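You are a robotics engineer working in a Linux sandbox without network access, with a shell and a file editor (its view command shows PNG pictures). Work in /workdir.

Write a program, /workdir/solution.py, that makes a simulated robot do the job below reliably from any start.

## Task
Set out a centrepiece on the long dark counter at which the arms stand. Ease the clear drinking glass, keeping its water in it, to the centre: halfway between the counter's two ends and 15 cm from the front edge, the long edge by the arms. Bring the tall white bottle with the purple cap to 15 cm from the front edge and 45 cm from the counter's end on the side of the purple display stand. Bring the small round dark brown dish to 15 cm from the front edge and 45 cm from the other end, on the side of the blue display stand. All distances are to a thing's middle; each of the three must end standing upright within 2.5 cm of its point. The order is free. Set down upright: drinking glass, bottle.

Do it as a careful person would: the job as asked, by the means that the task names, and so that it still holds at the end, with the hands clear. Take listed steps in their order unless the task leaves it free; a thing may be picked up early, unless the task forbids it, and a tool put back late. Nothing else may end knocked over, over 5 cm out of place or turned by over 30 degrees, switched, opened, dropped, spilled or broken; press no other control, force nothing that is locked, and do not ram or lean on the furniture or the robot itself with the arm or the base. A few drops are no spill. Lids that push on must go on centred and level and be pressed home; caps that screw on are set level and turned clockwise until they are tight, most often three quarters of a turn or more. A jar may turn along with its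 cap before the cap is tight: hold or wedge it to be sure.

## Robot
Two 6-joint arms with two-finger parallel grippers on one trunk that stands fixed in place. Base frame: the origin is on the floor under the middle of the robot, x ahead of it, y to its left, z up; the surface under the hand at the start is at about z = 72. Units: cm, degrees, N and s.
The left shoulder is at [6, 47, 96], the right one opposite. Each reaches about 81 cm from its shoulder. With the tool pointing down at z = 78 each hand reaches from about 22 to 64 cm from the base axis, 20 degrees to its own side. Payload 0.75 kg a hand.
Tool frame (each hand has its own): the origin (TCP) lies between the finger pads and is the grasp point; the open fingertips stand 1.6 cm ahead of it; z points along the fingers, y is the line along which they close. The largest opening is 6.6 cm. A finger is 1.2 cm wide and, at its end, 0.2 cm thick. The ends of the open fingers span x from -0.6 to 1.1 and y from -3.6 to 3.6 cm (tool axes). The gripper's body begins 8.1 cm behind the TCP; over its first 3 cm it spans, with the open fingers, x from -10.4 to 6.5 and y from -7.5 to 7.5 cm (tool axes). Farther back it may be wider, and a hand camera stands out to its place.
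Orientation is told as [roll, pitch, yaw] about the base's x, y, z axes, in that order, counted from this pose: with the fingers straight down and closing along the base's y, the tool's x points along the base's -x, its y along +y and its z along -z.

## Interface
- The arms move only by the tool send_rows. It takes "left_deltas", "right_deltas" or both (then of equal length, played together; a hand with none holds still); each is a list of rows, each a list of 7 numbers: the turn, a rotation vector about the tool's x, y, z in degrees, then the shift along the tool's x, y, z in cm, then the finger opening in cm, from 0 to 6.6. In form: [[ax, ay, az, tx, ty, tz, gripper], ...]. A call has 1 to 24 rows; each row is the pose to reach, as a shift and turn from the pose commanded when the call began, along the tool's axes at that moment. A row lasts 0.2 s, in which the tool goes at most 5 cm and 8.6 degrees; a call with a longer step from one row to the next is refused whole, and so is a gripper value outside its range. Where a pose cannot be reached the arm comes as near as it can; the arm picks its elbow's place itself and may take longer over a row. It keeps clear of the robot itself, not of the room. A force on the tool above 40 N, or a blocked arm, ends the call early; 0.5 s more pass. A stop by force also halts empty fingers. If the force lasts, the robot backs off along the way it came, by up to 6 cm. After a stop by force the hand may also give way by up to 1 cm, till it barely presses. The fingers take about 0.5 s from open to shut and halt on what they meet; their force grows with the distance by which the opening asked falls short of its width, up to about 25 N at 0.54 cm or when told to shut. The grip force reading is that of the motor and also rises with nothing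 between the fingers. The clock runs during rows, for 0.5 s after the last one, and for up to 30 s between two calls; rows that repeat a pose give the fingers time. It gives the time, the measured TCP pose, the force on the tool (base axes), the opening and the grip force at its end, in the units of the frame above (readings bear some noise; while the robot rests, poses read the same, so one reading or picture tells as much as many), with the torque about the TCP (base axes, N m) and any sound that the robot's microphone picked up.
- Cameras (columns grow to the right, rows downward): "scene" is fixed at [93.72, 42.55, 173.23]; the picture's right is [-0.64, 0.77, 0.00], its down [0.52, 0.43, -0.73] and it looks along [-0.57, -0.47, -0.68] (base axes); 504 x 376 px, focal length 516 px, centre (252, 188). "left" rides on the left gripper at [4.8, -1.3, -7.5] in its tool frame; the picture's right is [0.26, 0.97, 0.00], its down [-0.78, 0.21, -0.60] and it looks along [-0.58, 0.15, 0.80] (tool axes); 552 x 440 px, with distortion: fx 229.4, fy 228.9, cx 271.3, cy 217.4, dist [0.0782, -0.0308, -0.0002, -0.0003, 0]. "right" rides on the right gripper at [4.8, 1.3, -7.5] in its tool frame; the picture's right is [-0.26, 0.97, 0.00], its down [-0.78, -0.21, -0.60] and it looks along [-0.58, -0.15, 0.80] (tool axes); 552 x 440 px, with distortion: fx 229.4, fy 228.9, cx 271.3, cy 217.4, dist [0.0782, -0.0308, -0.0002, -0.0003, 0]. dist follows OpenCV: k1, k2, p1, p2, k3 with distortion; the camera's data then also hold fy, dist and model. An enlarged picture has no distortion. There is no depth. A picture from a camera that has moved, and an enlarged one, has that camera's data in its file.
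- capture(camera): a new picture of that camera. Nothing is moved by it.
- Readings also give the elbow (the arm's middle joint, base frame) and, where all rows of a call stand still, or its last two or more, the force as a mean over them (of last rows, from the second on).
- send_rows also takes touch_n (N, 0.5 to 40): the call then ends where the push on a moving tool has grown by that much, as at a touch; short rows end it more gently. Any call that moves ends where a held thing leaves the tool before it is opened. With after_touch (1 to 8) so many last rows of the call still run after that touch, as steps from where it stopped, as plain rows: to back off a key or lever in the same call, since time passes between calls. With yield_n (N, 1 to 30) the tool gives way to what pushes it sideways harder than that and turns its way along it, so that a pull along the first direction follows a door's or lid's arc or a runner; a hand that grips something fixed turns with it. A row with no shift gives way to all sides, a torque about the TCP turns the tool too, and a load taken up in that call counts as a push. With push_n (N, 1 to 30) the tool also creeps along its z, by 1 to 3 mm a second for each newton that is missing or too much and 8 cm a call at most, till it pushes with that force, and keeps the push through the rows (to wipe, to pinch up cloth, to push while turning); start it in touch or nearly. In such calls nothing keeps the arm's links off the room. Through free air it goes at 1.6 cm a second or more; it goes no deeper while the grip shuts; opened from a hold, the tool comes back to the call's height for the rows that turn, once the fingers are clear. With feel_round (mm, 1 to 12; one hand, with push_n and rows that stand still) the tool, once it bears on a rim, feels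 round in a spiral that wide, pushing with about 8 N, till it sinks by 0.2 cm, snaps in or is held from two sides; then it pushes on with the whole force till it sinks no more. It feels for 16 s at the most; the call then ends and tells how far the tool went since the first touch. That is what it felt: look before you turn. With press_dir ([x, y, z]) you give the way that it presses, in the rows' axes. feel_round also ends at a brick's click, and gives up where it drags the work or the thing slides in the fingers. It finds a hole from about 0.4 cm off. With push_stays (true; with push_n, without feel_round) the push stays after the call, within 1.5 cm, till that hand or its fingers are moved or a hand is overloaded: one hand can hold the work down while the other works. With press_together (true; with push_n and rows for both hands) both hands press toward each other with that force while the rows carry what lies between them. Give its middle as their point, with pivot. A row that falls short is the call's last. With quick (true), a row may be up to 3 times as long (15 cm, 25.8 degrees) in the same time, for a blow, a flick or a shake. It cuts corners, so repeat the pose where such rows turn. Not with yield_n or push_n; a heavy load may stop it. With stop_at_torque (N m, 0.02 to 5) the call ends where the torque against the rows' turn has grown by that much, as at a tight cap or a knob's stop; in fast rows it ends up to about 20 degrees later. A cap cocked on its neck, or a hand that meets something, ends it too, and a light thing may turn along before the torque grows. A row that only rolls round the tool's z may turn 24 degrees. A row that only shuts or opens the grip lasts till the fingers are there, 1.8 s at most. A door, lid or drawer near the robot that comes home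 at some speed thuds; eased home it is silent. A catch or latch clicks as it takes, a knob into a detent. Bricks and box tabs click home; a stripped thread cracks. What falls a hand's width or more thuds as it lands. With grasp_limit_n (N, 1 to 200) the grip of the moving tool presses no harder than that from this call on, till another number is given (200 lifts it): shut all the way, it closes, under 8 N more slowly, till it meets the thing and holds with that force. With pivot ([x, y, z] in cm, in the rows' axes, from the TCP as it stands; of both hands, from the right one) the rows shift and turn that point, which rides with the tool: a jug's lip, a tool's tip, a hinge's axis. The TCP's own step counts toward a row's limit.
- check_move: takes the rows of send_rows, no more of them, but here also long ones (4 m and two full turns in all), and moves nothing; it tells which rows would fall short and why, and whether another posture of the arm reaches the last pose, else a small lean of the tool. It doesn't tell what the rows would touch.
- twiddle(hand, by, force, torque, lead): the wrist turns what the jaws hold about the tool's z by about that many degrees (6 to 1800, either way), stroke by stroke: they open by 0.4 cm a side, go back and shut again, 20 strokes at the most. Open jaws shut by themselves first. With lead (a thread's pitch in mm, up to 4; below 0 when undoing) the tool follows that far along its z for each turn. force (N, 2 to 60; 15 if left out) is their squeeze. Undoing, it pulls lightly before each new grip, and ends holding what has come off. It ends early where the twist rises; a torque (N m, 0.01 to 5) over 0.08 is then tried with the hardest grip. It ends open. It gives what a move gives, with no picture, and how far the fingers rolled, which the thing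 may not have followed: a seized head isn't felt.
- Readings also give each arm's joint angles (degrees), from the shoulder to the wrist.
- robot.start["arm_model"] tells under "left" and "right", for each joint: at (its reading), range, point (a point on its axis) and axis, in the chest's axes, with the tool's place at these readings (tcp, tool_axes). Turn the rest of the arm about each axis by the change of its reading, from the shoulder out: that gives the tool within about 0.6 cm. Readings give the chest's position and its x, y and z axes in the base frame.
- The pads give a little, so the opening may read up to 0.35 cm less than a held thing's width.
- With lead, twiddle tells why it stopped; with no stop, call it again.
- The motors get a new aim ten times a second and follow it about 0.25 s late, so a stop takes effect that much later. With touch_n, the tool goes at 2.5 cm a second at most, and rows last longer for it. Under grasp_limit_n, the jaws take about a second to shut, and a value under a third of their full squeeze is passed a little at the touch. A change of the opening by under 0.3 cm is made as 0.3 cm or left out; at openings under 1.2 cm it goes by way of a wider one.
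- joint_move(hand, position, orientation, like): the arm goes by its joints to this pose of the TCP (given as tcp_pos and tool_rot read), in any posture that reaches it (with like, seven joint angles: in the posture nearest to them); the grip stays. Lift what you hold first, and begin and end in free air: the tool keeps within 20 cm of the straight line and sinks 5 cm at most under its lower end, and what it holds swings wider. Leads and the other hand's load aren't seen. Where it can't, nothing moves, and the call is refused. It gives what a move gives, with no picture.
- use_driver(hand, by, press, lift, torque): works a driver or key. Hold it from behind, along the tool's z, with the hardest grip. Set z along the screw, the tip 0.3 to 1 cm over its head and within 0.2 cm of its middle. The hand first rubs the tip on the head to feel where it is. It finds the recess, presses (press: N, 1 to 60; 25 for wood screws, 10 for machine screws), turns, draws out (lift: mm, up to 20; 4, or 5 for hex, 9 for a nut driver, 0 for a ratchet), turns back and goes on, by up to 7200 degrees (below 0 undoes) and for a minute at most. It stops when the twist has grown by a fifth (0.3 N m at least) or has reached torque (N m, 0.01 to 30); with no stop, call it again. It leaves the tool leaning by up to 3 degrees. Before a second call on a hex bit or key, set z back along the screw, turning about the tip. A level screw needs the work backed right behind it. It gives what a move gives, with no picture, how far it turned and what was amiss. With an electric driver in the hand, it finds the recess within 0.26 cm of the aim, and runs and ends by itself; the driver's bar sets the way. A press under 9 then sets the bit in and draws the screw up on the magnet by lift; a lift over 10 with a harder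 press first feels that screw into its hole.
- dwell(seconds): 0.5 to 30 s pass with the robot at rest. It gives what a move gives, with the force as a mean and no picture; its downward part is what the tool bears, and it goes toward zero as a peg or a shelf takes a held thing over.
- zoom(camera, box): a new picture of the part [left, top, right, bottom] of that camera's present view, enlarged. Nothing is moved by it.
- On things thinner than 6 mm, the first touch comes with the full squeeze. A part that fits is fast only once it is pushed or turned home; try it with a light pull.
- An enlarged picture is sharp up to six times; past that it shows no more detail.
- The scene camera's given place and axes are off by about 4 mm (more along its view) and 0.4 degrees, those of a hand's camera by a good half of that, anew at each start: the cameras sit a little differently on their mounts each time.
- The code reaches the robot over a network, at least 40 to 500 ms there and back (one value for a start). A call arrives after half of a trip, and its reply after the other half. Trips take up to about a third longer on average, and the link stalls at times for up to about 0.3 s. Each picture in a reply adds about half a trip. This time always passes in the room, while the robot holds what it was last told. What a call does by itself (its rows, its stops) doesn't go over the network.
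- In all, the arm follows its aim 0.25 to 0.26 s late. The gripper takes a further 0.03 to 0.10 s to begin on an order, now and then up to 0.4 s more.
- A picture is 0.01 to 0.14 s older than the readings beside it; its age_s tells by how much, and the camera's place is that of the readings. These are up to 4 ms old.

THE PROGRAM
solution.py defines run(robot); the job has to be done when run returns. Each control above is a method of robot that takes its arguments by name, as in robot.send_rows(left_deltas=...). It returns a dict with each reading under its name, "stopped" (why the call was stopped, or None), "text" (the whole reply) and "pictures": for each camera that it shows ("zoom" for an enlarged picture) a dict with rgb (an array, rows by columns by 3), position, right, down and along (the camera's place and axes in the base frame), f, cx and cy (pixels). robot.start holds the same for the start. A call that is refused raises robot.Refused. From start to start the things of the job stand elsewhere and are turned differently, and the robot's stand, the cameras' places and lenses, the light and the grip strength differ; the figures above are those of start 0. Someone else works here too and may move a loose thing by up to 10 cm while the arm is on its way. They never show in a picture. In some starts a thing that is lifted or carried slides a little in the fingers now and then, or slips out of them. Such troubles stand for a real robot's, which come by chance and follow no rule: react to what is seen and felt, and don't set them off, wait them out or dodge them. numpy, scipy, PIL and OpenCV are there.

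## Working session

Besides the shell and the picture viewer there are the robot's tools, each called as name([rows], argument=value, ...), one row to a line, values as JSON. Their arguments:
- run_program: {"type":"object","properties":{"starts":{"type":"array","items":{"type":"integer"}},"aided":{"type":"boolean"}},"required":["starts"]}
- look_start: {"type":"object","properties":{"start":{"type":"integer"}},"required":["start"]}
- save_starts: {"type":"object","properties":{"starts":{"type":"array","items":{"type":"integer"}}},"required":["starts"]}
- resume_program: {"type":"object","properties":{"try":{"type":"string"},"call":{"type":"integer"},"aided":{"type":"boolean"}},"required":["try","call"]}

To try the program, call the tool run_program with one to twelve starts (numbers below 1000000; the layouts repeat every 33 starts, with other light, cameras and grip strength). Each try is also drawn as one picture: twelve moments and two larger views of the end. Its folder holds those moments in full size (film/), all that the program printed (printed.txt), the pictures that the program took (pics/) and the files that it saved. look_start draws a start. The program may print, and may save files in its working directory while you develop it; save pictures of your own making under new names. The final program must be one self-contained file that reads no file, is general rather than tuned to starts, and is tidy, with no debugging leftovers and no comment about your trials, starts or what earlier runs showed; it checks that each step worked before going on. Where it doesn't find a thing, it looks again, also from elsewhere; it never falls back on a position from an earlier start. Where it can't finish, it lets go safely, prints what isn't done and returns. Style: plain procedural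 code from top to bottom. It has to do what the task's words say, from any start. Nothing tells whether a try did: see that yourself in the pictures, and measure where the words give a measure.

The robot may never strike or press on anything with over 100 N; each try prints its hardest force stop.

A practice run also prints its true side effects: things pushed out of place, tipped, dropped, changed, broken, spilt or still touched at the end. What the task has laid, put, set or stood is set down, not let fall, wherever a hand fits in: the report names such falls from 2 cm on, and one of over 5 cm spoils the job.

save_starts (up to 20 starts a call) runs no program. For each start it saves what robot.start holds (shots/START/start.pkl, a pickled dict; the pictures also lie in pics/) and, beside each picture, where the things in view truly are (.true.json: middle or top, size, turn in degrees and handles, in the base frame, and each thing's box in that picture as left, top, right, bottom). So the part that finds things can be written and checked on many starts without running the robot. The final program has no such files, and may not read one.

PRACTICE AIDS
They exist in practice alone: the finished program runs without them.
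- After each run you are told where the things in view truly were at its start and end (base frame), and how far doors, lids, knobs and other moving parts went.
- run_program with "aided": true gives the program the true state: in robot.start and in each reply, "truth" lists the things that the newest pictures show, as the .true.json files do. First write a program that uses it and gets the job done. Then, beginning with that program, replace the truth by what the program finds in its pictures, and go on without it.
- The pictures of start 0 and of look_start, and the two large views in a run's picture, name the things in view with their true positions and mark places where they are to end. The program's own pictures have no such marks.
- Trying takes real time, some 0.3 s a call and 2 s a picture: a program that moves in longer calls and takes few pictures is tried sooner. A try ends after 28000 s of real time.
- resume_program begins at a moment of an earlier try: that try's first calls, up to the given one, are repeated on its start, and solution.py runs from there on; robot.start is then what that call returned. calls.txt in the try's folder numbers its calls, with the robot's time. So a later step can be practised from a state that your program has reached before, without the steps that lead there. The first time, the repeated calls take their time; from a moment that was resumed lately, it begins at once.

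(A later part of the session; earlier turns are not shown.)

```bash
cd /workdir/dev; wc main.py; cat main.py
```

```text
  810  5226 40223 main.py
"""Set out a centrepiece: bottle, glass and dish in a row along the dark counter.

The hand cameras survey the counter. Its edges give the three goals and show how far each hand is
skewed from its readings. One thing at a time is then sighted from close by, gripped (the bottle by
its cap, glass and dish by the rim), carried just above the counter and set down by touch. A new
survey checks every move. Units: cm, degrees, N; places are in the base frame.
"""
from itertools import permutations

import cv2
import numpy as np
from numpy.linalg import norm
from scipy.ndimage import map_coordinates
from scipy.optimize import least_squares
from scipy.sparse import coo_matrix
from scipy.sparse.csgraph import dijkstra
from scipy.spatial.transform import Rotation

# The job.
TOP = 72.0                          # height of the counter
FROM_FRONT, FROM_END = 15.0, 45.0
NEAR_ENOUGH, ALLOWED = 1.2, 2.5     # distance from a goal that is aimed for, and that the task allows
MOST_TRIES = 25                     # for each thing

# The things.
#   radius, foot: widest radius, and radius low down      ring: height and radius of the top edge
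#   sure: least score of a find                           far: distance from which the hand takes aim
#   grip: the TCP's height and distance from the middle   flare: slope of the wall that is pinched
#   tilts, opening: of the fingers as they come           held: finger gaps of a good hold
#   creep: how far the soft arm gives way outward as it presses the thing down
THINGS = {
    'bottle': dict(radius=4.4, foot=4.4, ring=(97.1, 1.75), sure=0.4, far=12.0, grip=(96.0, 0.0), flare=0,
                   tilts=(15, 25, 35, 45), opening=6.6, held=(2.6, 4.2), creep=0.5),
    'dish': dict(radius=3.4, foot=3.4, ring=(75.2, 3.15), sure=0.26, far=16.0, grip=(74.8, 3.0), flare=10,
                 tilts=(0, 8, 16, 24), opening=3.4, held=(0.12, 1.0), creep=0.1),
    'glass': dict(radius=4.6, foot=4.0, ring=(84.35, 4.4), sure=0.14, far=13.0, grip=(82.8, 3.95), flare=5,
                  tilts=(6, 12, 18, 24), opening=4.8, held=(0.12, 1.0), creep=0.7),
}
WATER_RING = (80.6, 3.2)            # height and radius of the water's surface

# The robot.
SIDE = {'left': 1, 'right': -1}
SHOULDER = {hand: np.array([6.0, 47.0 * side, 96.0]) for hand, side in SIDE.items()}
TOOL_DOWN, UP = np.diag([-1.0, 1.0, -1.0]), np.array([0.0, 0.0, 1.0])
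TOOL_LENGTH, LONGEST_REACH = 20.0, 59.5     # from the wrist to the TCP, and from the shoulder to the wrist
OPEN, EMPTY_GAP = 6.6, 0.12
SAG = 0.35 * UP                             # how far a raised hand hangs below its reading
PLATE_FRONT, PLATE_TOP = 17.0, 84.0         # the plate that the arms stand on

# In tool axes: the corners of what one finger hides from the hand's camera, and points on the hand's hull.
FINGER = np.array([[-0.6, 0, 1.7], [1.2, 0, 1.7], [1.2, 0.4, 1.7], [-1.6, 0, -7], [2, 0, -3],
                   [2, 9, -3], [-1.6, 9, -7]])
HAND = np.array([[x, y, z] for x in np.linspace(-10.4, 6.5, 6) for y in np.linspace(-7.5, 7.5, 5)
                 for z in (-8.1, -14, -21)] + [[0, y * (1.2 - z / 3), z] for y in (-2, 2) for z in (0, -4)])

# Handling.
TRAVEL_HEIGHT = 104.0                       # an empty hand clears everything on the counter here
NEAR = 5.0                                  # distance from the grip at which the hand takes a second look
LIFT, STRIDE = 2.0, 3.0                     # a thing is carried this high, and checked after each stride
SWINGS = np.arange(-90, 91, 10)             # headings of a hold, counted from the arm's direction

# Survey poses of the left hand (x, y, z, heading, tilt); the right hand mirrors them.
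PARK = (27, 46, 116, 0, 0)
EDGE_POSES = [(32, 30, 107, 45, 0), (38, 42, 108, 90, 0), (38, 24, 106, 90, 0), (32, 28, 107, 0, 0),
              (38, 25, 108, -90, 25)]
THING_POSES = [(42, 42, 114, 0, 5), (27, 30, 117, -15, 0), (24, 32, 117, -60, 0), (30, 19, 117, -60, 0),
               (33, 25, 117, -90, 0), (27, 54, 117, -90, 0), PARK]
SPARE_POSES = [(38, 44, 116, -75, 0), (42, 22, 112, 0, 8), (46, 34, 110, 0, 20), (34, 26, 112, 60, 0),
               (27, 20, 117, 0, 0), PARK]

# The counter's front, back, left and right edge: outward normals and the bands searched for them.
OUTWARD = np.array([[-1.0, 0], [1, 0], [0, 1], [0, -1]])
EDGE_MIDDLE, EDGE_SLACK = np.array([-24.0, 55, 62, 62]), np.array([8.0, 8, 14, 14])

# Planning costs.
EXTRA_MOVE, IMPOSSIBLE = 15.0, 1000.0


# ---------------------------------------------------------------- poses and moves

def about_z(degrees):
    return Rotation.from_euler('z', degrees, degrees=True).as_matrix()


def tool_axes(heading, tilt, lean=0):
    """Tool axes with the fingers tilted from straight down toward the heading, and leaning to its left."""
    angles = np.stack(np.broadcast_arrays(heading, lean, -np.asarray(tilt)), -1)
    turns = Rotation.from_euler('ZXY', angles.reshape(-1, 3), degrees=True).as_matrix()
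    return turns.reshape(*angles.shape, 3) @ TOOL_DOWN


def bearing(hand, point):
    """Direction of a point as seen from the hand's shoulder."""
    return np.degrees(np.arctan2(point[1] - SHOULDER[hand][1], point[0] - SHOULDER[hand][0]))


def read_pose(job, hand):
    reading = job['reading']
    turn = Rotation.from_euler('xyz', reading[hand + '_tool_rot'], degrees=True).as_matrix()
    return np.array(reading[hand + '_tcp_pos']), turn @ TOOL_DOWN


def arm_axes(hand, tcp, axes):
    """Axes that swing with the arm; a hand's skew is nearly constant in them."""
    return about_z(bearing(hand, tcp - TOOL_LENGTH * axes[:, 2]))


def skew(job, hand, tcp, axes):
    """Rotation that takes the hand as it is read to the hand as it is."""
    return Rotation.from_rotvec(arm_axes(hand, tcp, axes) @ job['skew'][hand], degrees=True).as_matrix()


def true_pose(job, hand):
    tcp, axes = read_pose(job, hand)
    return tcp, skew(job, hand, tcp, axes) @ axes


def step_to(job, hand, tcp, axes):
    """Turn and shift, in the tool's present axes, that bring the hand to a true pose."""
    now, now_axes = read_pose(job, hand)
    turn = Rotation.from_matrix(now_axes.T @ skew(job, hand, tcp, axes).T @ axes)
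    return np.r_[turn.as_rotvec(degrees=True), now_axes.T @ (tcp - now)]


def send(job, steps, count, **options):
    """Play each hand's step in equal rows. True unless the robot stopped early."""
    rows = {hand + '_deltas': [(step * k / count).tolist() + [job['opening'][hand]] for k in range(1, count + 1)]
            for hand, step in steps.items()}
    job['reading'] = job['robot'].send_rows(**rows, **options)
    if job['reading']['stopped']:
        print('A move was stopped:', job['reading']['stopped'])
    return not job['reading']['stopped']


def move(job, poses, pace=4.0):
    """Take hands straight to poses {hand: (tcp, axes)}, by about pace cm a row."""
    steps = {hand: step_to(job, hand, *pose) for hand, pose in poses.items()}
    count = max(max(norm(step[:3]) / min(8.0, 2.5 * pace), norm(step[3:]) / pace) for step in steps.values())
    return send(job, steps, int(np.clip(np.ceil(count), 2, 24)))


def set_fingers(job, hand, opening):
    job['opening'][hand] = opening
    send(job, {hand: np.zeros(6)}, 2)


def rise(job, hand):
    """Bring the hand straight up to where it clears everything on the counter."""
    tcp, axes = true_pose(job, hand)
    if tcp[2] < TRAVEL_HEIGHT - 1:
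        move(job, {hand: (np.r_[tcp[:2], TRAVEL_HEIGHT], axes)})


def survey_pose(hand, pose):
    x, y, z, heading, tilt = pose
    return np.array([x, y * SIDE[hand], z], float), tool_axes(heading * SIDE[hand], tilt)


# ---------------------------------------------------------------- pictures

def project(view, points):
    seen = (points - view['place']) @ view['axes'].T @ view['lens'].T
    return seen[..., :2] / np.maximum(seen[..., 2:], 1e-3)


def rays(view, pixels):
    ways = np.concatenate([pixels, np.ones_like(pixels[..., :1])], -1) @ np.linalg.inv(view['lens']).T @ view['axes']
    return ways / norm(ways, axis=-1, keepdims=True)


def on_counter(view, pixels):
    ways = rays(view, pixels)
    return (view['place'] + ways * (TOP - view['place'][2]) / np.minimum(ways[..., 2:], -1e-3))[..., :2]


def look(job, camera):
    """Take a picture; give it undistorted, with its camera's data and the fingers masked out."""
    picture = job['robot'].capture(camera=camera)['pictures'][camera]
    lens = np.array([[picture['f'], 0, picture['cx']], [0, picture.get('fy', picture['f']), picture['cy']], [0, 0, 1]])
    distortion = np.array(picture.get('dist', np.zeros(5)), float)
    rgb = cv2.undistort(picture['rgb'], lens, distortion)
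    usable = cv2.undistort(np.ones(rgb.shape[:2], np.uint8), lens, distortion)
    view = dict(camera=camera, lens=lens, place=np.array(picture['position']),
                axes=np.array([picture['right'], picture['down'], picture['along']]),
                gray=np.log(rgb.mean(2, dtype=np.float32) + 12),
                hsv=cv2.cvtColor(cv2.GaussianBlur(rgb.astype(np.float32) / 255, (0, 0), 1), cv2.COLOR_RGB2HSV))
    if camera in SIDE:
        tcp, axes = view['hand'] = read_pose(job, camera)
        for side in (1, -1):
            finger = (FINGER + [0, job['reading'][camera + '_finger_gap'] / 2, 0]) * [1, side, 1]
            cv2.fillConvexPoly(usable, cv2.convexHull(project(view, tcp + finger @ axes.T).astype(np.int32)), 0)
    view['usable'] = cv2.erode(usable, np.ones((9, 9), np.uint8), borderValue=0).astype(np.float32)
    return view


def corrected(job, view, sag=SAG):
    """The view with its camera where the hand's skew and sag truly put it."""
    if view['camera'] not in SIDE:
        return view
    tcp, axes = view['hand']
    turn = skew(job, view['camera'], tcp, axes)
    return dict(view, place=tcp - sag + turn @ (view['place'] - tcp), axes=view['axes'] @ turn.T)


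def survey(job, poses):
    """Take both hands through mirrored poses; give their pictures."""
    views = []
    job['opening'] = dict.fromkeys(SIDE, OPEN)
    for pose in poses:
        move(job, {hand: survey_pose(hand, pose) for hand in SIDE})
        views += [look(job, hand) for hand in SIDE]
    return views


def from_above(view, image, grid, z):
    """The image laid on a level plane; grid is (corner, shape, cell size), rows along x."""
    corner, shape, cell = grid
    origin = np.r_[corner, z] - view['place']
    warp = view['lens'] @ view['axes'] @ np.c_[[0, cell, 0], [cell, 0, 0], origin]
    plan = cv2.warpPerspective(image, warp, tuple(shape[::-1]), flags=cv2.INTER_LINEAR | cv2.WARP_INVERSE_MAP)
    rows, columns = np.ogrid[:shape[0], :shape[1]]
    plan[warp[2, 0] * columns + warp[2, 1] * rows + warp[2, 2] < 1] = 0
    return plan


def cells(grid):
    corner, shape, cell = grid
    return corner + cell * np.indices(shape).transpose(1, 2, 0)


def grid_between(low, high, cell):
    return np.asarray(low, float), tuple(int(n) for n in np.ceil(np.subtract(high, low) / cell) + 1), cell


def ramp(value, zero, one):
    return np.clip((value - zero) / (one - zero), 0, 1)


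def coloured(view, hue, spread):
    """How much each pixel shows a clear colour near this hue."""
    hues, saturation, value = cv2.split(view['hsv'])
    return ramp(np.abs(hues - hue), spread + 10, spread) * ramp(saturation, 0.14, 0.22) * ramp(value, 0.15, 0.25)


def counter_tone(view):
    """Brightness of the dark top in this view."""
    grid = grid_between((30, -40), (48, 40), 2.0)
    seen = from_above(view, view['usable'], grid, TOP) > 0.99
    return np.median(from_above(view, view['gray'], grid, TOP)[seen]) if seen.any() else np.median(view['gray'])


# ---------------------------------------------------------------- the counter

def edge_points(view):
    """Pixels, with their outward normals, where the plain dark top gives way to something brighter."""
    gray = cv2.GaussianBlur(view['gray'], (0, 0), 1.0)
    slope = np.dstack(np.gradient(gray)[::-1])
    steepness = norm(slope, axis=2)
    rows, columns = np.nonzero((steepness > 0.025) & (view['usable'] > 0))
    pixels, normals = np.c_[columns, rows].astype(float), slope[rows, columns] / steepness[rows, columns, None]
    before, here, after, *inside, outside = [
        map_coordinates(image, (pixels + k * normals).T[::-1], order=1, mode='nearest')
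        for image, offsets in ((steepness, (-1, 0, 1)), (gray, (-4, -6, -8, -10, -12, 4))) for k in offsets]
    keep = ((here > before) & (here >= after) & (np.ptp(inside, axis=0) < np.minimum(0.2, 3 * here))
            & (np.abs(np.mean(inside, 0) - counter_tone(view)) < 0.5) & (outside > np.max(inside, 0) + 0.1))
    pixels += normals * (0.5 * (before - after) / np.minimum(before - 2 * here + after, -1e-9))[:, None]
    return pixels[keep], normals[keep]


def straight_runs(pixels, normals):
    """Up to three straight lines among edge pixels, each as (two pixels on it, pixel count)."""
    runs = []
    while len(pixels) >= 25 and len(runs) < 3:
        agree = (np.abs(normals @ pixels.T - (normals * pixels).sum(1)[:, None]) < 2) & (normals @ normals.T > 0.95)
        members = agree[agree.sum(1).argmax()]
        for _ in range(4):
            if members.sum() < 3:
                return runs
            middle = pixels[members].mean(0)
            along, across = np.linalg.svd(pixels[members] - middle, full_matrices=False)[2]
            off = np.abs((pixels - middle) @ across)
            members = (off < 1) & (np.abs(normals @ across) > 0.9)
        if members.sum() < 25:
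            break
        spread = np.std(pixels[members] @ along)
        runs.append((middle + np.outer([-spread, spread], along), members.sum()))
        pixels, normals = pixels[off > 2.5], normals[off > 2.5]
    return runs


def edge_lines(view):
    """Lines in the view that may be the counter's edges, each as (edge, two pixels, pixel count)."""
    pixels, normals = edge_points(view)
    places = on_counter(view, pixels)
    along = on_counter(view, pixels + 0.5 * normals @ [[0, 1], [-1, 0]]) - places
    along /= norm(along, axis=1, keepdims=True)
    out = on_counter(view, pixels + 0.5 * normals) - places
    out -= along * (out * along).sum(1, keepdims=True)
    distance, height = norm(places - view['place'][:2], axis=1), view['place'][2] - TOP
    slack = EDGE_SLACK + 0.1 * (distance[:, None] ** 2 + height ** 2) / height
    beyond = places @ OUTWARD.T - EDGE_MIDDLE
    fits = ((np.abs(along @ OUTWARD.T) < 0.35) & (out @ OUTWARD.T > 0) & (beyond > -slack)
            & ((beyond < slack).all(1) & (distance < 75))[:, None])
    return [(edge, *run) for edge in range(4) for run in straight_runs(pixels[fits[:, edge]], normals[fits[:, edge]])]


def measure_counter(job, views):
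    """Fit the counter's edges and the hands' skews together. True if every edge that counts is well seen."""
    lines = [(index, *line) for index, view in enumerate(views) for line in edge_lines(view)]
    if {line[1] for line in lines} != {0, 1, 2, 3}:
        return False
< truncated lines 314-509 >
...ess, span):
    """Middle of the thing's top edge from one close picture, or None if it isn't near the guess."""
    heights = np.arange(-1, 1.1, 0.2) if name == 'bottle' else (0,)
    score, middle = fit_ring(corrected(job, look(job, hand), 0), name, guess, span, heights)
    return middle if score > 0.22 else None


def edge_pattern(view):
    """Direction of the edges at each pixel, whichever side of them is brighter."""
    return np.dstack(edge_directions(view['gray'], 1.0, 2.0, 0.02))


def mark_hold(job, name, hand, middle):
    """Note the finger gap and how the gripped top edge looks to the hand's camera."""
    view = corrected(job, look(job, hand), 0)
    ring = project(view, middle + THINGS[name]['ring'][1] * about_z(np.arange(0, 360, 6))[..., 0])
    band = cv2.polylines(np.zeros_like(view['gray']), [ring.astype(np.int32)], True, 1, 61) * view['usable']
    return job['reading'][hand + '_finger_gap'], edge_pattern(view) * band[..., None]


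def still_held(job, hand, mark):
    """Whether the thing sits in the fingers as it did. A slide shows as a shift up the picture."""
    gap, pattern = mark
    padded = np.pad(edge_pattern(look(job, hand)), ((50, 10), (3, 3), (0, 0)))
    match = cv2.matchTemplate(padded, pattern, cv2.TM_CCORR).max(1) / (pattern ** 2).sum()
    slide = 50 - match.argmax()
    return slide < 16 and match.max() > 0.3 and abs(job['reading'][hand + '_finger_gap'] - gap) < 0.2


# ---------------------------------------------------------------- planning

def hold_pose(name, hand, place, side, tilt, swing):
    """Pose that holds the thing at a place, on its left (1) or right (-1) side, swung from the arm's direction."""
    height, out = THINGS[name]['grip']
    heading = np.radians(bearing(hand, place) + swing)
    tcp = np.broadcast_arrays(place[0] - side * out * np.sin(heading), place[1] + side * out * np.cos(heading), height)
    return np.stack(tcp, -1), tool_axes(np.degrees(heading), tilt, -side * THINGS[name]['flare'])


def hold_costs(name, hand, place, others):
    """How cramped or strained each hold of the thing at a place is, by side, tilt and swing."""
    thing = THINGS[name]
    side, tilt, swing = np.meshgrid((1, -1), thing['tilts'], SWINGS, indexing='ij')
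    tcp, axes = hold_pose(name, hand, place, side, tilt, swing)
    body = tcp[..., None, :] + HAND @ axes.swapaxes(-1, -2)
    room = np.maximum(body[..., 0] - PLATE_FRONT, body[..., 2] - PLATE_TOP).min(-1) + 1
    for other, at in others.items():
        beside = np.hypot(body[..., 0] - at[0], body[..., 1] - at[1]) - THINGS[other]['radius']
        room = np.minimum(room, np.maximum(beside, body[..., 2] - THINGS[other]['ring'][0]).min(-1))
    wrists = np.array([tcp - (TOOL_LENGTH + back) * axes[..., 2] - SHOULDER[hand] for back in (0, thing['far'])])
    reach, reach_out = norm(wrists, axis=-1).max(0), norm(wrists[..., :2], axis=-1).min(0)
    cramped = np.maximum(5 - room, 0) ** 2
    strained = (np.maximum(reach - 53, 0) / 2) ** 2 + (np.maximum(18 - reach_out, 0) / 3) ** 2
    awkward = (swing / 60) ** 2 + ((tilt - thing['tilts'][1]) / 15) ** 2
    return cramped + strained + awkward + IMPOSSIBLE * ((room < 1.2) | (reach > LONGEST_REACH))


def rank_holds(name, path, others):
    """Ways to hold the thing along a path, best first: (cost, hand, side, tilt, first and last swing)."""
    first, last = np.indices((len(SWINGS),) * 2)
    swings = np.rint(np.linspace(first, last, len(path), axis=-1)).astype(int)
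    tilts, holds = THINGS[name]['tilts'], []
    for hand in SIDE:
        costs = np.stack([hold_costs(name, hand, place, others) for place in path], -1)[..., swings, range(len(path))]
        costs = costs[..., 0] + costs[..., -1] + costs.max(-1) + 0.05 * np.abs(last - first)
        for side, tilt in np.ndindex(costs.shape[:2]):
            ends = np.unravel_index(costs[side, tilt].argmin(), first.shape)
            holds.append((costs[side, tilt][ends], hand, (1, -1)[side], tilts[tilt], SWINGS[list(ends)]))
    return sorted(holds, key=lambda hold: hold[0])


def spaced(points, stride):
    """The line through the points, cut into equal steps of at most one stride."""
    covered = np.r_[0, norm(np.diff(points, axis=0), axis=1).cumsum()]
    marks = np.linspace(0, covered[-1], int(covered[-1] / stride) + 2)
    return np.c_[np.interp(marks, covered, points[:, 0]), np.interp(marks, covered, points[:, 1])]


def find_path(job, name, start, target, others):
    """The way round the other things, over the dark top where it can be, and its cost beyond a free straight line."""
    grid = counter_grid(job, 1.0)
    places, foot = cells(grid), THINGS[name]['foot']
    inside = inside_edges(job, places) - foot
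    cost = (1 + 0.3 * ramp(inside[..., 1], 2, -2) + 20 * ramp(inside[..., [0, 2, 3]].min(-1), 3, -1) ** 2
            + 50 * ramp(job['clutter'] - foot, 5, -1) ** 2)
    for other, at in others.items():
        gap = norm(places - at, axis=-1) - foot - THINGS[other]['foot']
        taller = THINGS[other]['ring'][0] > THINGS[name]['ring'][0]
        cost += 100 * ramp(gap, 4, 0) ** 2 + 2 * ramp(gap, 15 if taller else 7, 0) ** 2
    index, cost, places = np.arange(cost.size).reshape(cost.shape), cost.ravel(), places.reshape(-1, 2)
    hops = np.dot([(0, 1), (1, 0), (1, 1), (1, -1), (1, 2), (1, -2), (2, 1), (2, -1)], [index.shape[1], 1])
    tails = np.tile(index[:-2, 2:-2].ravel(), len(hops))
    heads = tails + np.repeat(hops, len(tails) // len(hops))
    lengths = norm(places[heads] - places[tails], axis=1) * (cost[heads] + cost[tails]) / 2
    node, end = [norm(places - point, axis=1).argmin() for point in (start, target)]
    remaining, onward = dijkstra(coo_matrix((lengths, (tails, heads)), (cost.size,) * 2), False, end, True)
    extra, points = remaining[node] - norm(target - start), [start]
    while onward[node] >= 0 and onward[node] != end:
        node = onward[node]
        points.append(places[node])
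    return np.array(points + [target]), extra


def plan_move(job, places, name, target):
    """Cost, path and ranked holds for taking one thing to a target while the things stand at these places."""
    others = {other: at for other, at in places.items() if other != name}
    path, extra = find_path(job, name, places[name], target, others)
    holds = rank_holds(name, spaced(path, 2 * STRIDE), others)
    taken = any(norm(target - at) < THINGS[name]['foot'] + THINGS[other]['foot'] + 1.5 for other, at in others.items())
    return holds[0][0] + 0.15 * extra + IMPOSSIBLE * taken, spaced(path, STRIDE), holds


def sequence_cost(job, moves):
    """Cost of making the moves (name, target) one after the other; early trouble weighs most."""
    places, total = job['places'], 0
    for done, (name, target) in enumerate(moves):
        total += plan_move(job, places, name, target)[0] * (1 - 0.02 * done)
        places = {**places, name: target}
    return total


def next_move(job, names):
    """The thing to move next and where to: its goal, or a spare spot if the things are in each other's way."""
    orders = list(permutations([(name, job['goals'][name]) for name in names]))
    plans = [(sequence_cost(job, order), order[0]) for order in orders]
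    if min(cost for cost, _ in plans) > 2 * EXTRA_MOVE:
        for order in orders:
            name = order[-1][0]
            for spot in job['places'][name] + 12 * about_z(np.arange(0, 360, 45))[:, :2, 0]:
                if inside_edges(job, spot).min() > 7:
                    plans.append((sequence_cost(job, ((name, spot),) + order) + EXTRA_MOVE, (name, spot)))
    return min(plans, key=lambda plan: plan[0])[1]


def backed(pose, distance):
    tcp, axes = pose
    return tcp - distance * axes[:, 2], axes


def shifted(pose, shift):
    return pose[0] + shift, pose[1]


def overhead(pose):
    return shifted(pose, UP * max(TRAVEL_HEIGHT - pose[0][2], 0))


def choose_hold(job, name, target):
    """The best hold (hand, side, tilt) that the robot confirms, and its poses along the way; None if there is none.

    A hold ranks lower for each time it has failed, so that a second attempt differs from the first.
    """
    thing = THINGS[name]
    total, path, holds = plan_move(job, job['places'], name, target)
    holds.sort(key=lambda hold: hold[0] + 0.5 * job['failed'][name].count(hold[1:4]))
    for cost, hand, side, tilt, ends in holds:
        if max(total, cost) >= IMPOSSIBLE:
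            break
        swings = np.linspace(*ends, len(path))
        poses = [hold_pose(name, hand, place, side, tilt, swing) for place, swing in zip(path, swings)]
        far = backed(poses[0], thing['far'])
        route = [overhead(far), far] + poses[:-1:len(poses) // 8 + 1] + [poses[-1], overhead(poses[-1])]
        rows = [step_to(job, hand, *pose).tolist() + [thing['opening']] for pose in route]
        verdict = job['robot'].check_move(**{hand + '_deltas': rows})
        if 'row' not in str(verdict.get(hand + ' hand would fall short')):
            return (hand, side, tilt), poses
    return None, None


# ---------------------------------------------------------------- handling

def approach(job, name, hand, pose):
    """Bring the open fingers round the thing by sight. Give the middle of its top edge, or None if that fails."""
    thing = THINGS[name]
    planned = np.r_[job['places'][name], thing['ring'][0]]
    job['opening'][hand] = thing['opening']
    far = backed(pose, thing['far'])
    if not (move(job, {hand: overhead(far)}) and move(job, {hand: far}, 3)):
        return None
    middle = sight(job, hand, name, planned, 3.5)
    if middle is None or not move(job, {hand: backed(shifted(pose, middle - planned), NEAR)}, 1.5):
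        return None
    closer = sight(job, hand, name, middle, 2.5)
    if closer is None or norm(closer - middle) > 1.5:
        return None
    middle = (middle + closer) / 2
    for back, pace in ((2, 1.0), (0, 0.7)):
        stage = backed(shifted(pose, middle - planned), back)
        if not move(job, {hand: stage}, pace) or true_pose(job, hand)[0][2] > stage[0][2] + 1:
            return None
    between = sight(job, hand, name, middle, 2.5)
    return middle if between is not None and norm(between - middle) < 1.8 else None


def carry(job, name, hand, poses, middle):
    """Grip the thing, lift it a little and take it through the poses. False as soon as the hold is in doubt."""
    job['holds'][hand] = name
    set_fingers(job, hand, 0.0)
    least, most = THINGS[name]['held']
    if not least < job['reading'][hand + '_finger_gap'] < most:
        return False
    mark = mark_hold(job, name, hand, middle)
    start = true_pose(job, hand)[0], poses[0][1]
    level = start[0][2] - poses[0][0][2]
    lift = [shifted(start, UP * LIFT)] * 2
    travel = [shifted(pose, UP * (level + LIFT)) for pose in poses[1:]]
    allowance = np.r_[THINGS[name]['creep'] * poses[-1][1][:2, 0] - job['drift'][name][hand], level]
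    lower = [shifted(poses[-1], allowance + UP * height) for height in (1.2, 0.6)]
    return all(move(job, {hand: pose}, 0.7) and still_held(job, hand, mark) for pose in lift + travel + lower)


def let_go(job, hand):
    """Lower what the hand holds till the counter bears it, open the fingers and draw the hand clear."""
    name, job['holds'][hand] = job['holds'][hand], None
    if name:
        if job['reading'][hand + '_finger_gap'] > EMPTY_GAP:
            send(job, {hand: np.zeros(6)}, 20, push_n=4, press_dir=(-UP @ read_pose(job, hand)[1]).tolist())
        else:
            move(job, {hand: shifted(true_pose(job, hand), 2 * UP)}, 0.7)
        set_fingers(job, hand, THINGS[name]['opening'])
    pose = true_pose(job, hand)
    if pose[0][2] < TRAVEL_HEIGHT - 1:
        move(job, {hand: backed(pose, 7)}, 1.2)
        rise(job, hand)


def bring(job, name, hand, poses):
    """Take one thing along the poses and leave it standing. True if it got all the way."""
    middle = approach(job, name, hand, poses[0])
    arrived = middle is not None and carry(job, name, hand, poses, middle)
    let_go(job, hand)
    if middle is None:
        print(f'The fingers did not get round the {name}; looking again.')
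    elif not arrived:
        print(f'The {name} shifted in the fingers and was set down; looking again.')
    return arrived


# ---------------------------------------------------------------- the job

def miss(job, name):
    return norm(job['seen'][name] - job['goals'][name])


def take_stock(job):
    """Measure the counter and find the things, their goals and what else stands there. True if that worked."""
    for hand in SIDE:
        rise(job, hand)
    views = survey(job, EDGE_POSES + THING_POSES)
    if not measure_counter(job, views):
        views += survey(job, SPARE_POSES + EDGE_POSES + [PARK])
        if not measure_counter(job, views):
            print("The counter's edges were not found.")
            return False
    locate_things(job, views)
    views = [corrected(job, view) for view in views]
    job['goals'], job['clutter'] = find_goals(job, views), find_clutter(job, views)
    return True


def set_out(job):
    """Move things and look again until all three stand at their goals, or nothing more can be done."""
    placings, stuck = dict.fromkeys(THINGS, 0), set()
    while True:
        names = [name for name in job['seen']
                 if name not in stuck and placings[name] + len(job['failed'][name]) < MOST_TRIES
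                 and miss(job, name) > min(NEAR_ENOUGH + 0.2 * placings[name], ALLOWED - 0.3)]
        if not names:
            return
        name, target = next_move(job, names)
        hold, poses = choose_hold(job, name, target)
        if hold is None:
            stuck.add(name)
            continue
        stuck.clear()
        hand = hold[0]
        arrived = bring(job, name, hand, poses)
        locate_things(job, survey(job, THING_POSES))
        if not arrived:
            job['failed'][name].append(hold)
            continue
        placings[name] += 1
        if name in job['seen'] and norm(job['seen'][name] - target) < 4:
            job['drift'][name][hand] += 0.7 * (job['seen'][name] - target)


def run(robot):
    job = dict(robot=robot, reading=robot.start, places={}, seen={}, goals={},
               skew={hand: np.zeros(3) for hand in SIDE}, opening=dict.fromkeys(SIDE, OPEN), holds=dict.fromkeys(SIDE),
               failed={name: [] for name in THINGS},
               drift={name: {hand: np.zeros(2) for hand in SIDE} for name in THINGS})
    try:
        if take_stock(job):
            set_out(job)
    except robot.Refused as refusal:
        print('The robot refused a call:', refusal)
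        for hand in SIDE:
            let_go(job, hand)
    for name in THINGS:
        if name in job['seen'] and job['goals']:
            verdict = 'Done' if miss(job, name) < ALLOWED else 'Not done'
            print(f'{verdict}: the {name} stands {miss(job, name):.1f} cm from its point.')
        else:
            print(f'Not done: the {name} was not seen standing on the counter.')
```

```bash
cd /workdir; ls; cat dev/footer.py; diff <(cat dev/main.py dev/footer.py) solution.py | head -20
```

```text
dev
mont.py
pics
runs
shots
solution.py
start0
tt.py
v


# ================= development logging (not part of the final program)
import pickle as _pickle, time as _time, traceback as _tb, types as _types
_LOG = []
_STATE = dict(n=0, job=None)
def _wrap_fn(name, keep):
    f = globals()[name]
    def g(*a, **k):
        t = _time.process_time(); n0 = _STATE['n']
        if isinstance(a[0], dict) and 'robot' in a[0]: _STATE['job'] = a[0]
        _LOG.append(dict(kind='enter', fn=name, n=n0))
        if name in ('mark_hold', 'let_go'): _STATE['marked'] = name == 'mark_hold'
        r = f(*a, **k)
        _LOG.append(dict(kind='fn', fn=name, n0=n0, n=_STATE['n'], cpu=_time.process_time() - t, data=keep(a, r)))
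        return r
    globals()[name] = g
for _n, _k in dict(
    measure_counter=lambda a, r: dict(ok=r, **{k: a[0].get(k) for k in ('edges', 'counter_axes', 'skew')}),
    find_things=lambda a, r: dict(r), find_goals=lambda a, r: r, find_clutter=lambda a, r: r,
    sight=lambda a, r: (a[1], a[2], a[3], r), next_move=lambda a, r: r, still_held=lambda a, r: r, mark_hold=lambda a, r: a[3],
    choose_hold=lambda a, r: (a[1], r[0] and (*r[0], _STATE['hold'][4]), a[2], r[1]), approach=lambda a, r: (a[1], r), carry=lambda a, r: (a[1], r), let_go=lambda a, r: a[1],
    survey=lambda a, r: len(r)).items():
    _wrap_fn(_n, _k)
_run = run
_hp = hold_pose
def hold_pose(name, hand, place, side, tilt, swing):
    if np.isscalar(side):
        h = _STATE.get('hold')
        _STATE['hold'] = (name, hand, side, tilt, np.array([swing if place is None or np.allclose(place, _STATE['job']['places'][name]) else h[4][0], swing]))
    return _hp(name, hand, place, side, tilt, swing)
def run(robot):
    aided = 'truth' in robot.start
    def call(name):
        def f(**k):
            r = getattr(robot, name)(**k); _STATE['n'] += 1
            e = dict(kind='call', call=name, n=_STATE['n'], args=k, reply={a: b for a, b in r.items() if a not in ('pictures', 'text')})
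            job = _STATE['job']
            if aided and name == 'send_rows' and job and len([x for x in k if x.endswith('deltas')]) == 1:
                hand = [x for x in k if x.endswith('deltas')][0][:-7]
                if r[hand + '_tcp_pos'][2] < 102 and not (job['holds'][hand] and _STATE.get('marked')):
                    e['truth'] = robot.capture(camera=hand)['truth']; _STATE['n'] += 1
            _LOG.append(e)
            return r
        return f
    proxy = _types.SimpleNamespace(start=robot.start, Refused=robot.Refused, **{n: call(n) for n in ('send_rows', 'capture', 'check_move', 'dwell', 'zoom')})
    _LOG.append(dict(kind='start', reply={a: b for a, b in robot.start.items() if a not in ('pictures', 'text')}))
    try:
        _run(proxy)
    except Exception:
        _tb.print_exc()
    finally:
        _pickle.dump(_LOG, open('log.pkl', 'wb'))
```

```bash
cd /workdir/dev; sed -n 308,515p main.py
```

```text
    """Fit the counter's edges and the hands' skews together. True if every edge that counts is well seen."""
    lines = [(index, *line) for index, view in enumerate(views) for line in edge_lines(view)]
    if {line[1] for line in lines} != {0, 1, 2, 3}:
        return False
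    source, edge, pixels, count = map(np.array, zip(*lines))
    ways = np.array([rays(views[index], two) for index, two in zip(source, pixels)])
    pivot = np.array([view['hand'][0] for view in views])
    lever = np.array([view['place'] for view in views]) - pivot
    swing = np.array([arm_axes(view['camera'], *view['hand']) for view in views])
    arm = [list(SIDE).index(view['camera']) for view in views]

    # Unknowns: four edge distances, the counter's turn, two skews, a small turn and shift of each view.
    def pixel_errors(unknown):
        own = unknown[11:].reshape(-1, 6)
        skews = np.einsum('vij,vj->vi', swing, unknown[5:11].reshape(2, 3)[arm]) + own[:, :3]
        turns = Rotation.from_rotvec(skews, degrees=True).as_matrix()
        eyes = pivot - SAG + np.einsum('vij,vj->vi', turns, lever) + own[:, 3:]
        out = (OUTWARD @ about_z(unknown[4])[:, :2].T)[edge]
        planes = np.cross(out * unknown[edge, None] + [0, 0, TOP] - eyes[source], np.cross(out, [0, 0, 1]))
        planes /= norm(planes, axis=1, keepdims=True)
        return views[0]['lens'][0, 0] * np.einsum('li,lij,lpj->lp', planes, turns[source], ways)

    def residuals(unknown, scale):
        miss = pixel_errors(unknown)
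        size = (miss ** 2).sum(1, keepdims=True) + 1e-9
        miss *= 4 * np.sqrt(np.log1p(size / scale ** 2) / size * (count / (count + 100))[:, None])
        return np.r_[miss.ravel(), (unknown[:4] - EDGE_MIDDLE) / 30, unknown[4] / 3, unknown[5:11] / 2.5,
                     (unknown[11:].reshape(-1, 6) / np.repeat([0.45, 0.25], 3)).ravel()]

    rough = np.array([on_counter(views[index], two).mean(0) @ OUTWARD[e] for index, e, two, _ in lines])
    unknown = np.zeros(11 + 6 * len(views))
    unknown[:4] = [np.median(np.repeat(rough[edge == e], count[edge == e])) for e in range(4)]
    for scale in (12, 5, 2, 1):
        unknown = least_squares(residuals, unknown, args=(scale,), max_nfev=30).x
    job['edges'], job['counter_axes'] = unknown[:4], about_z(unknown[4])[:2, :2]
    job['skew'] = dict(zip(SIDE, unknown[5:11].reshape(2, 3)))
    agreeing = np.abs(pixel_errors(unknown)).max(1) < 1.5
    return all(len(set(source[agreeing & (edge == e)])) >= 2 for e in (0, 2, 3))


def inside_edges(job, places):
    """How far places lie inside the front, back, left and right edge of the dark top."""
    return job['edges'] - places @ job['counter_axes'] @ OUTWARD.T


def counter_grid(job, cell):
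    """A grid over the counter, as far back as the arms reach."""
    front, _, left, right = job['edges']
    return grid_between((-front, -right), (76, left), cell)


def find_goals(job, views):
    """The three points; the bottle's lies toward the purple stand, the dish's toward the blue one."""
    front, back, left, right = job['edges']
    behind = grid_between((back, -right), (back + 40, left), 1.0)
    purple, blue = [sum(from_above(view, coloured(view, hue, 20) * view['usable'], behind, TOP).sum(0)
                        for view in views) for hue in (280, 195)]
    across = np.arange(len(purple))
    ends = [left - FROM_END, FROM_END - right]
    if purple @ across * blue.sum() < blue @ across * purple.sum():
        ends.reverse()
    along = dict(bottle=ends[0], glass=(left - right) / 2, dish=ends[1])
    return {name: job['counter_axes'] @ [FROM_FRONT - front, y] for name, y in along.items()}


def find_clutter(job, views):
    """Distance from each cell to the nearest patch of the dark top that something else stands on."""
    grid = counter_grid(job, 1.0)
    places, bare, seen = cells(grid), 0, 0
    for view in views:
        odd = (np.abs(view['gray'] - counter_tone(view)) > 0.6) | (view['hsv'][..., 1] > 0.28)
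        usable = from_above(view, view['usable'], grid, TOP) > 0.99
        seen += usable
        bare += usable & (from_above(view, odd.astype(np.float32), grid, TOP) < 0.1)
    clutter = (seen >= 3) & (bare < 0.2 * seen) & (inside_edges(job, places).min(-1) > 1.5)
    for name, place in job['places'].items():
        clutter &= norm(places - place, axis=-1) > THINGS[name]['radius'] + 3
    return cv2.distanceTransform((~clutter).astype(np.uint8), cv2.DIST_L2, 5)


# ---------------------------------------------------------------- the things

def edge_directions(gray, sharpness, width, faint):
    """Cosine and sine of twice the direction of the edges, fading out for slopes below faint."""
    dx, dy = np.gradient(cv2.GaussianBlur(gray, (0, 0), sharpness))
    straight, slanted, energy = [cv2.GaussianBlur(part, (0, 0), width)
                                 for part in (dx * dx - dy * dy, 2 * dx * dy, dx * dx + dy * dy)]
    return np.array([straight, slanted]) / (energy + faint ** 2)


def padded_grid(grid, radius):
    corner, shape, cell = grid
    pad = int(radius / cell) + 3
    return pad, (corner - pad * cell, (shape[0] + 2 * pad, shape[1] + 2 * pad), cell)


def ring_match(view, grid, z, radius, width):
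    """How evenly edges follow a level circle round each cell, and what share of that circle is in view."""
    _, shape, cell = grid
    pad, wide = padded_grid(grid, radius)
    usable = from_above(view, view['usable'], wide, z)
    plan = from_above(view, view['gray'], wide, z)
    straight, slanted = usable * edge_directions(plan, 0.8, width / cell, 0.08 * cell)
    match, seen = np.zeros((2, 8) + shape, np.float32)
    for k, angle in enumerate(np.arange(64) * np.pi / 32):
        row, column = pad + round(radius / cell * np.cos(angle)), pad + round(radius / cell * np.sin(angle))
        cut = np.s_[row:row + shape[0], column:column + shape[1]]
        match[k // 8] += straight[cut] * float(np.cos(2 * angle)) + slanted[cut] * float(np.sin(2 * angle))
        seen[k // 8] += usable[cut]
    total = seen.sum(0) + 1e-3
    mean = match.sum(0) / total
    unevenness = np.sqrt(((match / (seen + 1e-3) - mean) ** 2 * seen).sum(0) / total)
    return mean - 0.7 * unevenness, total / 64


def band_mean(view, image, grid, z, inner, outer):
    """Mean of the image over a level ring-shaped band round each cell."""
    pad, wide = padded_grid(grid, outer)
    distance = grid[2] * norm(np.indices((2 * pad + 1,) * 2) - pad, axis=0)
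    band = ((distance >= inner) & (distance <= outer)).astype(np.float32)
    total, weight = [cv2.filter2D(from_above(view, part, wide, z), -1, band)[pad:-pad, pad:-pad]
                     for part in (image * view['usable'], view['usable'])]
    return total / (np.abs(weight) + 1e-2)


def likeness(view, name, grid):
    """How much the view looks as if the thing stood upright at each cell, and how much of it would show."""
    z, radius = THINGS[name]['ring']
    if name == 'bottle':
        purple = coloured(view, 250, 22)
        white = ramp(view['gray'] - counter_tone(view), 0.2, 0.5) * ramp(view['hsv'][..., 1], 0.25, 0.15)
        cap = band_mean(view, purple, grid, z - 0.8, 0, 1.5) * (1 - band_mean(view, purple, grid, z - 0.8, 3.5, 5))
        body = 1 - band_mean(view, 1 - white, grid, z - 8, 0, 3)
        return cap * (0.3 + 0.7 * body), from_above(view, view['usable'], grid, z)
    match, share = ring_match(view, grid, z, radius, 0.15)
    if name == 'glass':
        water, water_share = ring_match(view, grid, *WATER_RING, 0.15)
        return 0.65 * match + 0.35 * water * water_share, share
    dark = band_mean(view, ramp(view['gray'] - counter_tone(view), 0.1, -0.2), grid, z, 1.5, 3)
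    return match * (0.4 + 0.6 * dark), share


def outline(view, name, place):
    """Mask of the pixels that the thing covers."""
    thing = THINGS[name]
    rim = place + thing['radius'] * about_z(np.arange(0, 360, 30))[:, :2, 0]
    corners = project(view, np.vstack([np.c_[rim, np.full(len(rim), z)] for z in (TOP, thing['ring'][0] - 4)]))
    mask = np.zeros_like(view['gray'])
    if np.abs(corners).max() < 5000:
        cv2.fillConvexPoly(mask, cv2.convexHull(corners.astype(np.int32)), 1)
    return mask


def fit_ring(view, name, guess, span, heights=(0,)):
    """Score and middle of the best match for the thing's top edge near a guess, at heights along the line of sight."""
    radius, fits = THINGS[name]['ring'][1], []
    for up in heights:
        middle = guess + (guess - view['place']) * up / (guess[2] - view['place'][2])
        grid = grid_between(middle[:2] - span, middle[:2] + span, radius / 40)
        score, share = ring_match(view, grid, middle[2], radius, radius / 35)
        score *= ramp(share, 0.2, 0.5)
        fits.append((score.max() - 0.05 * up ** 2, *cells(grid).reshape(-1, 2)[score.argmax()], middle[2]))
    score, *middle = max(fits)
    return score, np.array(middle)


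def find_things(job, views):
    """Middles of the things that the views agree on. Steep views that the bottle doesn't block count most."""
    grid = counter_grid(job, 0.2)
    places, tolerance = cells(grid), cv2.getStructuringElement(cv2.MORPH_ELLIPSE, (7, 7))
    found = {}
    for name, thing in THINGS.items():
        z, total, weights = thing['ring'][0], 0, []
        for view in views:
            score, share = likeness(view, name, grid)
            slant = norm(places - view['place'][:2], axis=2) / (view['place'][2] - min(z, 85))
            weight = ramp(share, 0.5, 0.8) * ramp(slant, 1.6, 0.9)
            if 'bottle' in found:
                weight *= 1 - from_above(view, outline(view, 'bottle', found['bottle']), grid, z)
            total += cv2.dilate(score * (weight > 0), tolerance) * weight
            weights.append(weight.astype(np.float32))
        score = cv2.GaussianBlur(total / (sum(weights) + 1), (0, 0), 2)
        for place in found.values():
            score[norm(places - place, axis=2) < 6] = 0
        best = np.unravel_index(score.argmax(), score.shape)
        if score[best] > thing['sure']:
            found[name] = places[best]
    return found


def locate_things(job, views):
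    """Find the things in the views and the scene picture; where one is missing, look again from elsewhere."""
    views = [corrected(job, view) for view in views + [look(job, 'scene')]]
    job['seen'] = find_things(job, views)
    if len(job['seen']) < len(THINGS):
        job['seen'] = find_things(job, views + [corrected(job, view) for view in survey(job, SPARE_POSES)])
    job['places'].update(job['seen'])


def sight(job, hand, name, guess, span):
    """Middle of the thing's top edge from one close picture, or None if it isn't near the guess."""
    heights = np.arange(-1, 1.1, 0.2) if name == 'bottle' else (0,)
    score, middle = fit_ring(corrected(job, look(job, hand), 0), name, guess, span, heights)
    return middle if score > 0.22 else None


def edge_pattern(view):
    """Direction of the edges at each pixel, whichever side of them is brighter."""
```

```bash
cd /workdir/dev; cp main.py main_v4.py; cat main.py footer.py > ../solution.py; python -c "import ast;ast.parse(open('../solution.py').read())"; python -m pyflakes main.py 2>&1 | head
```

```text
python3.13: No module named pyflakes
```

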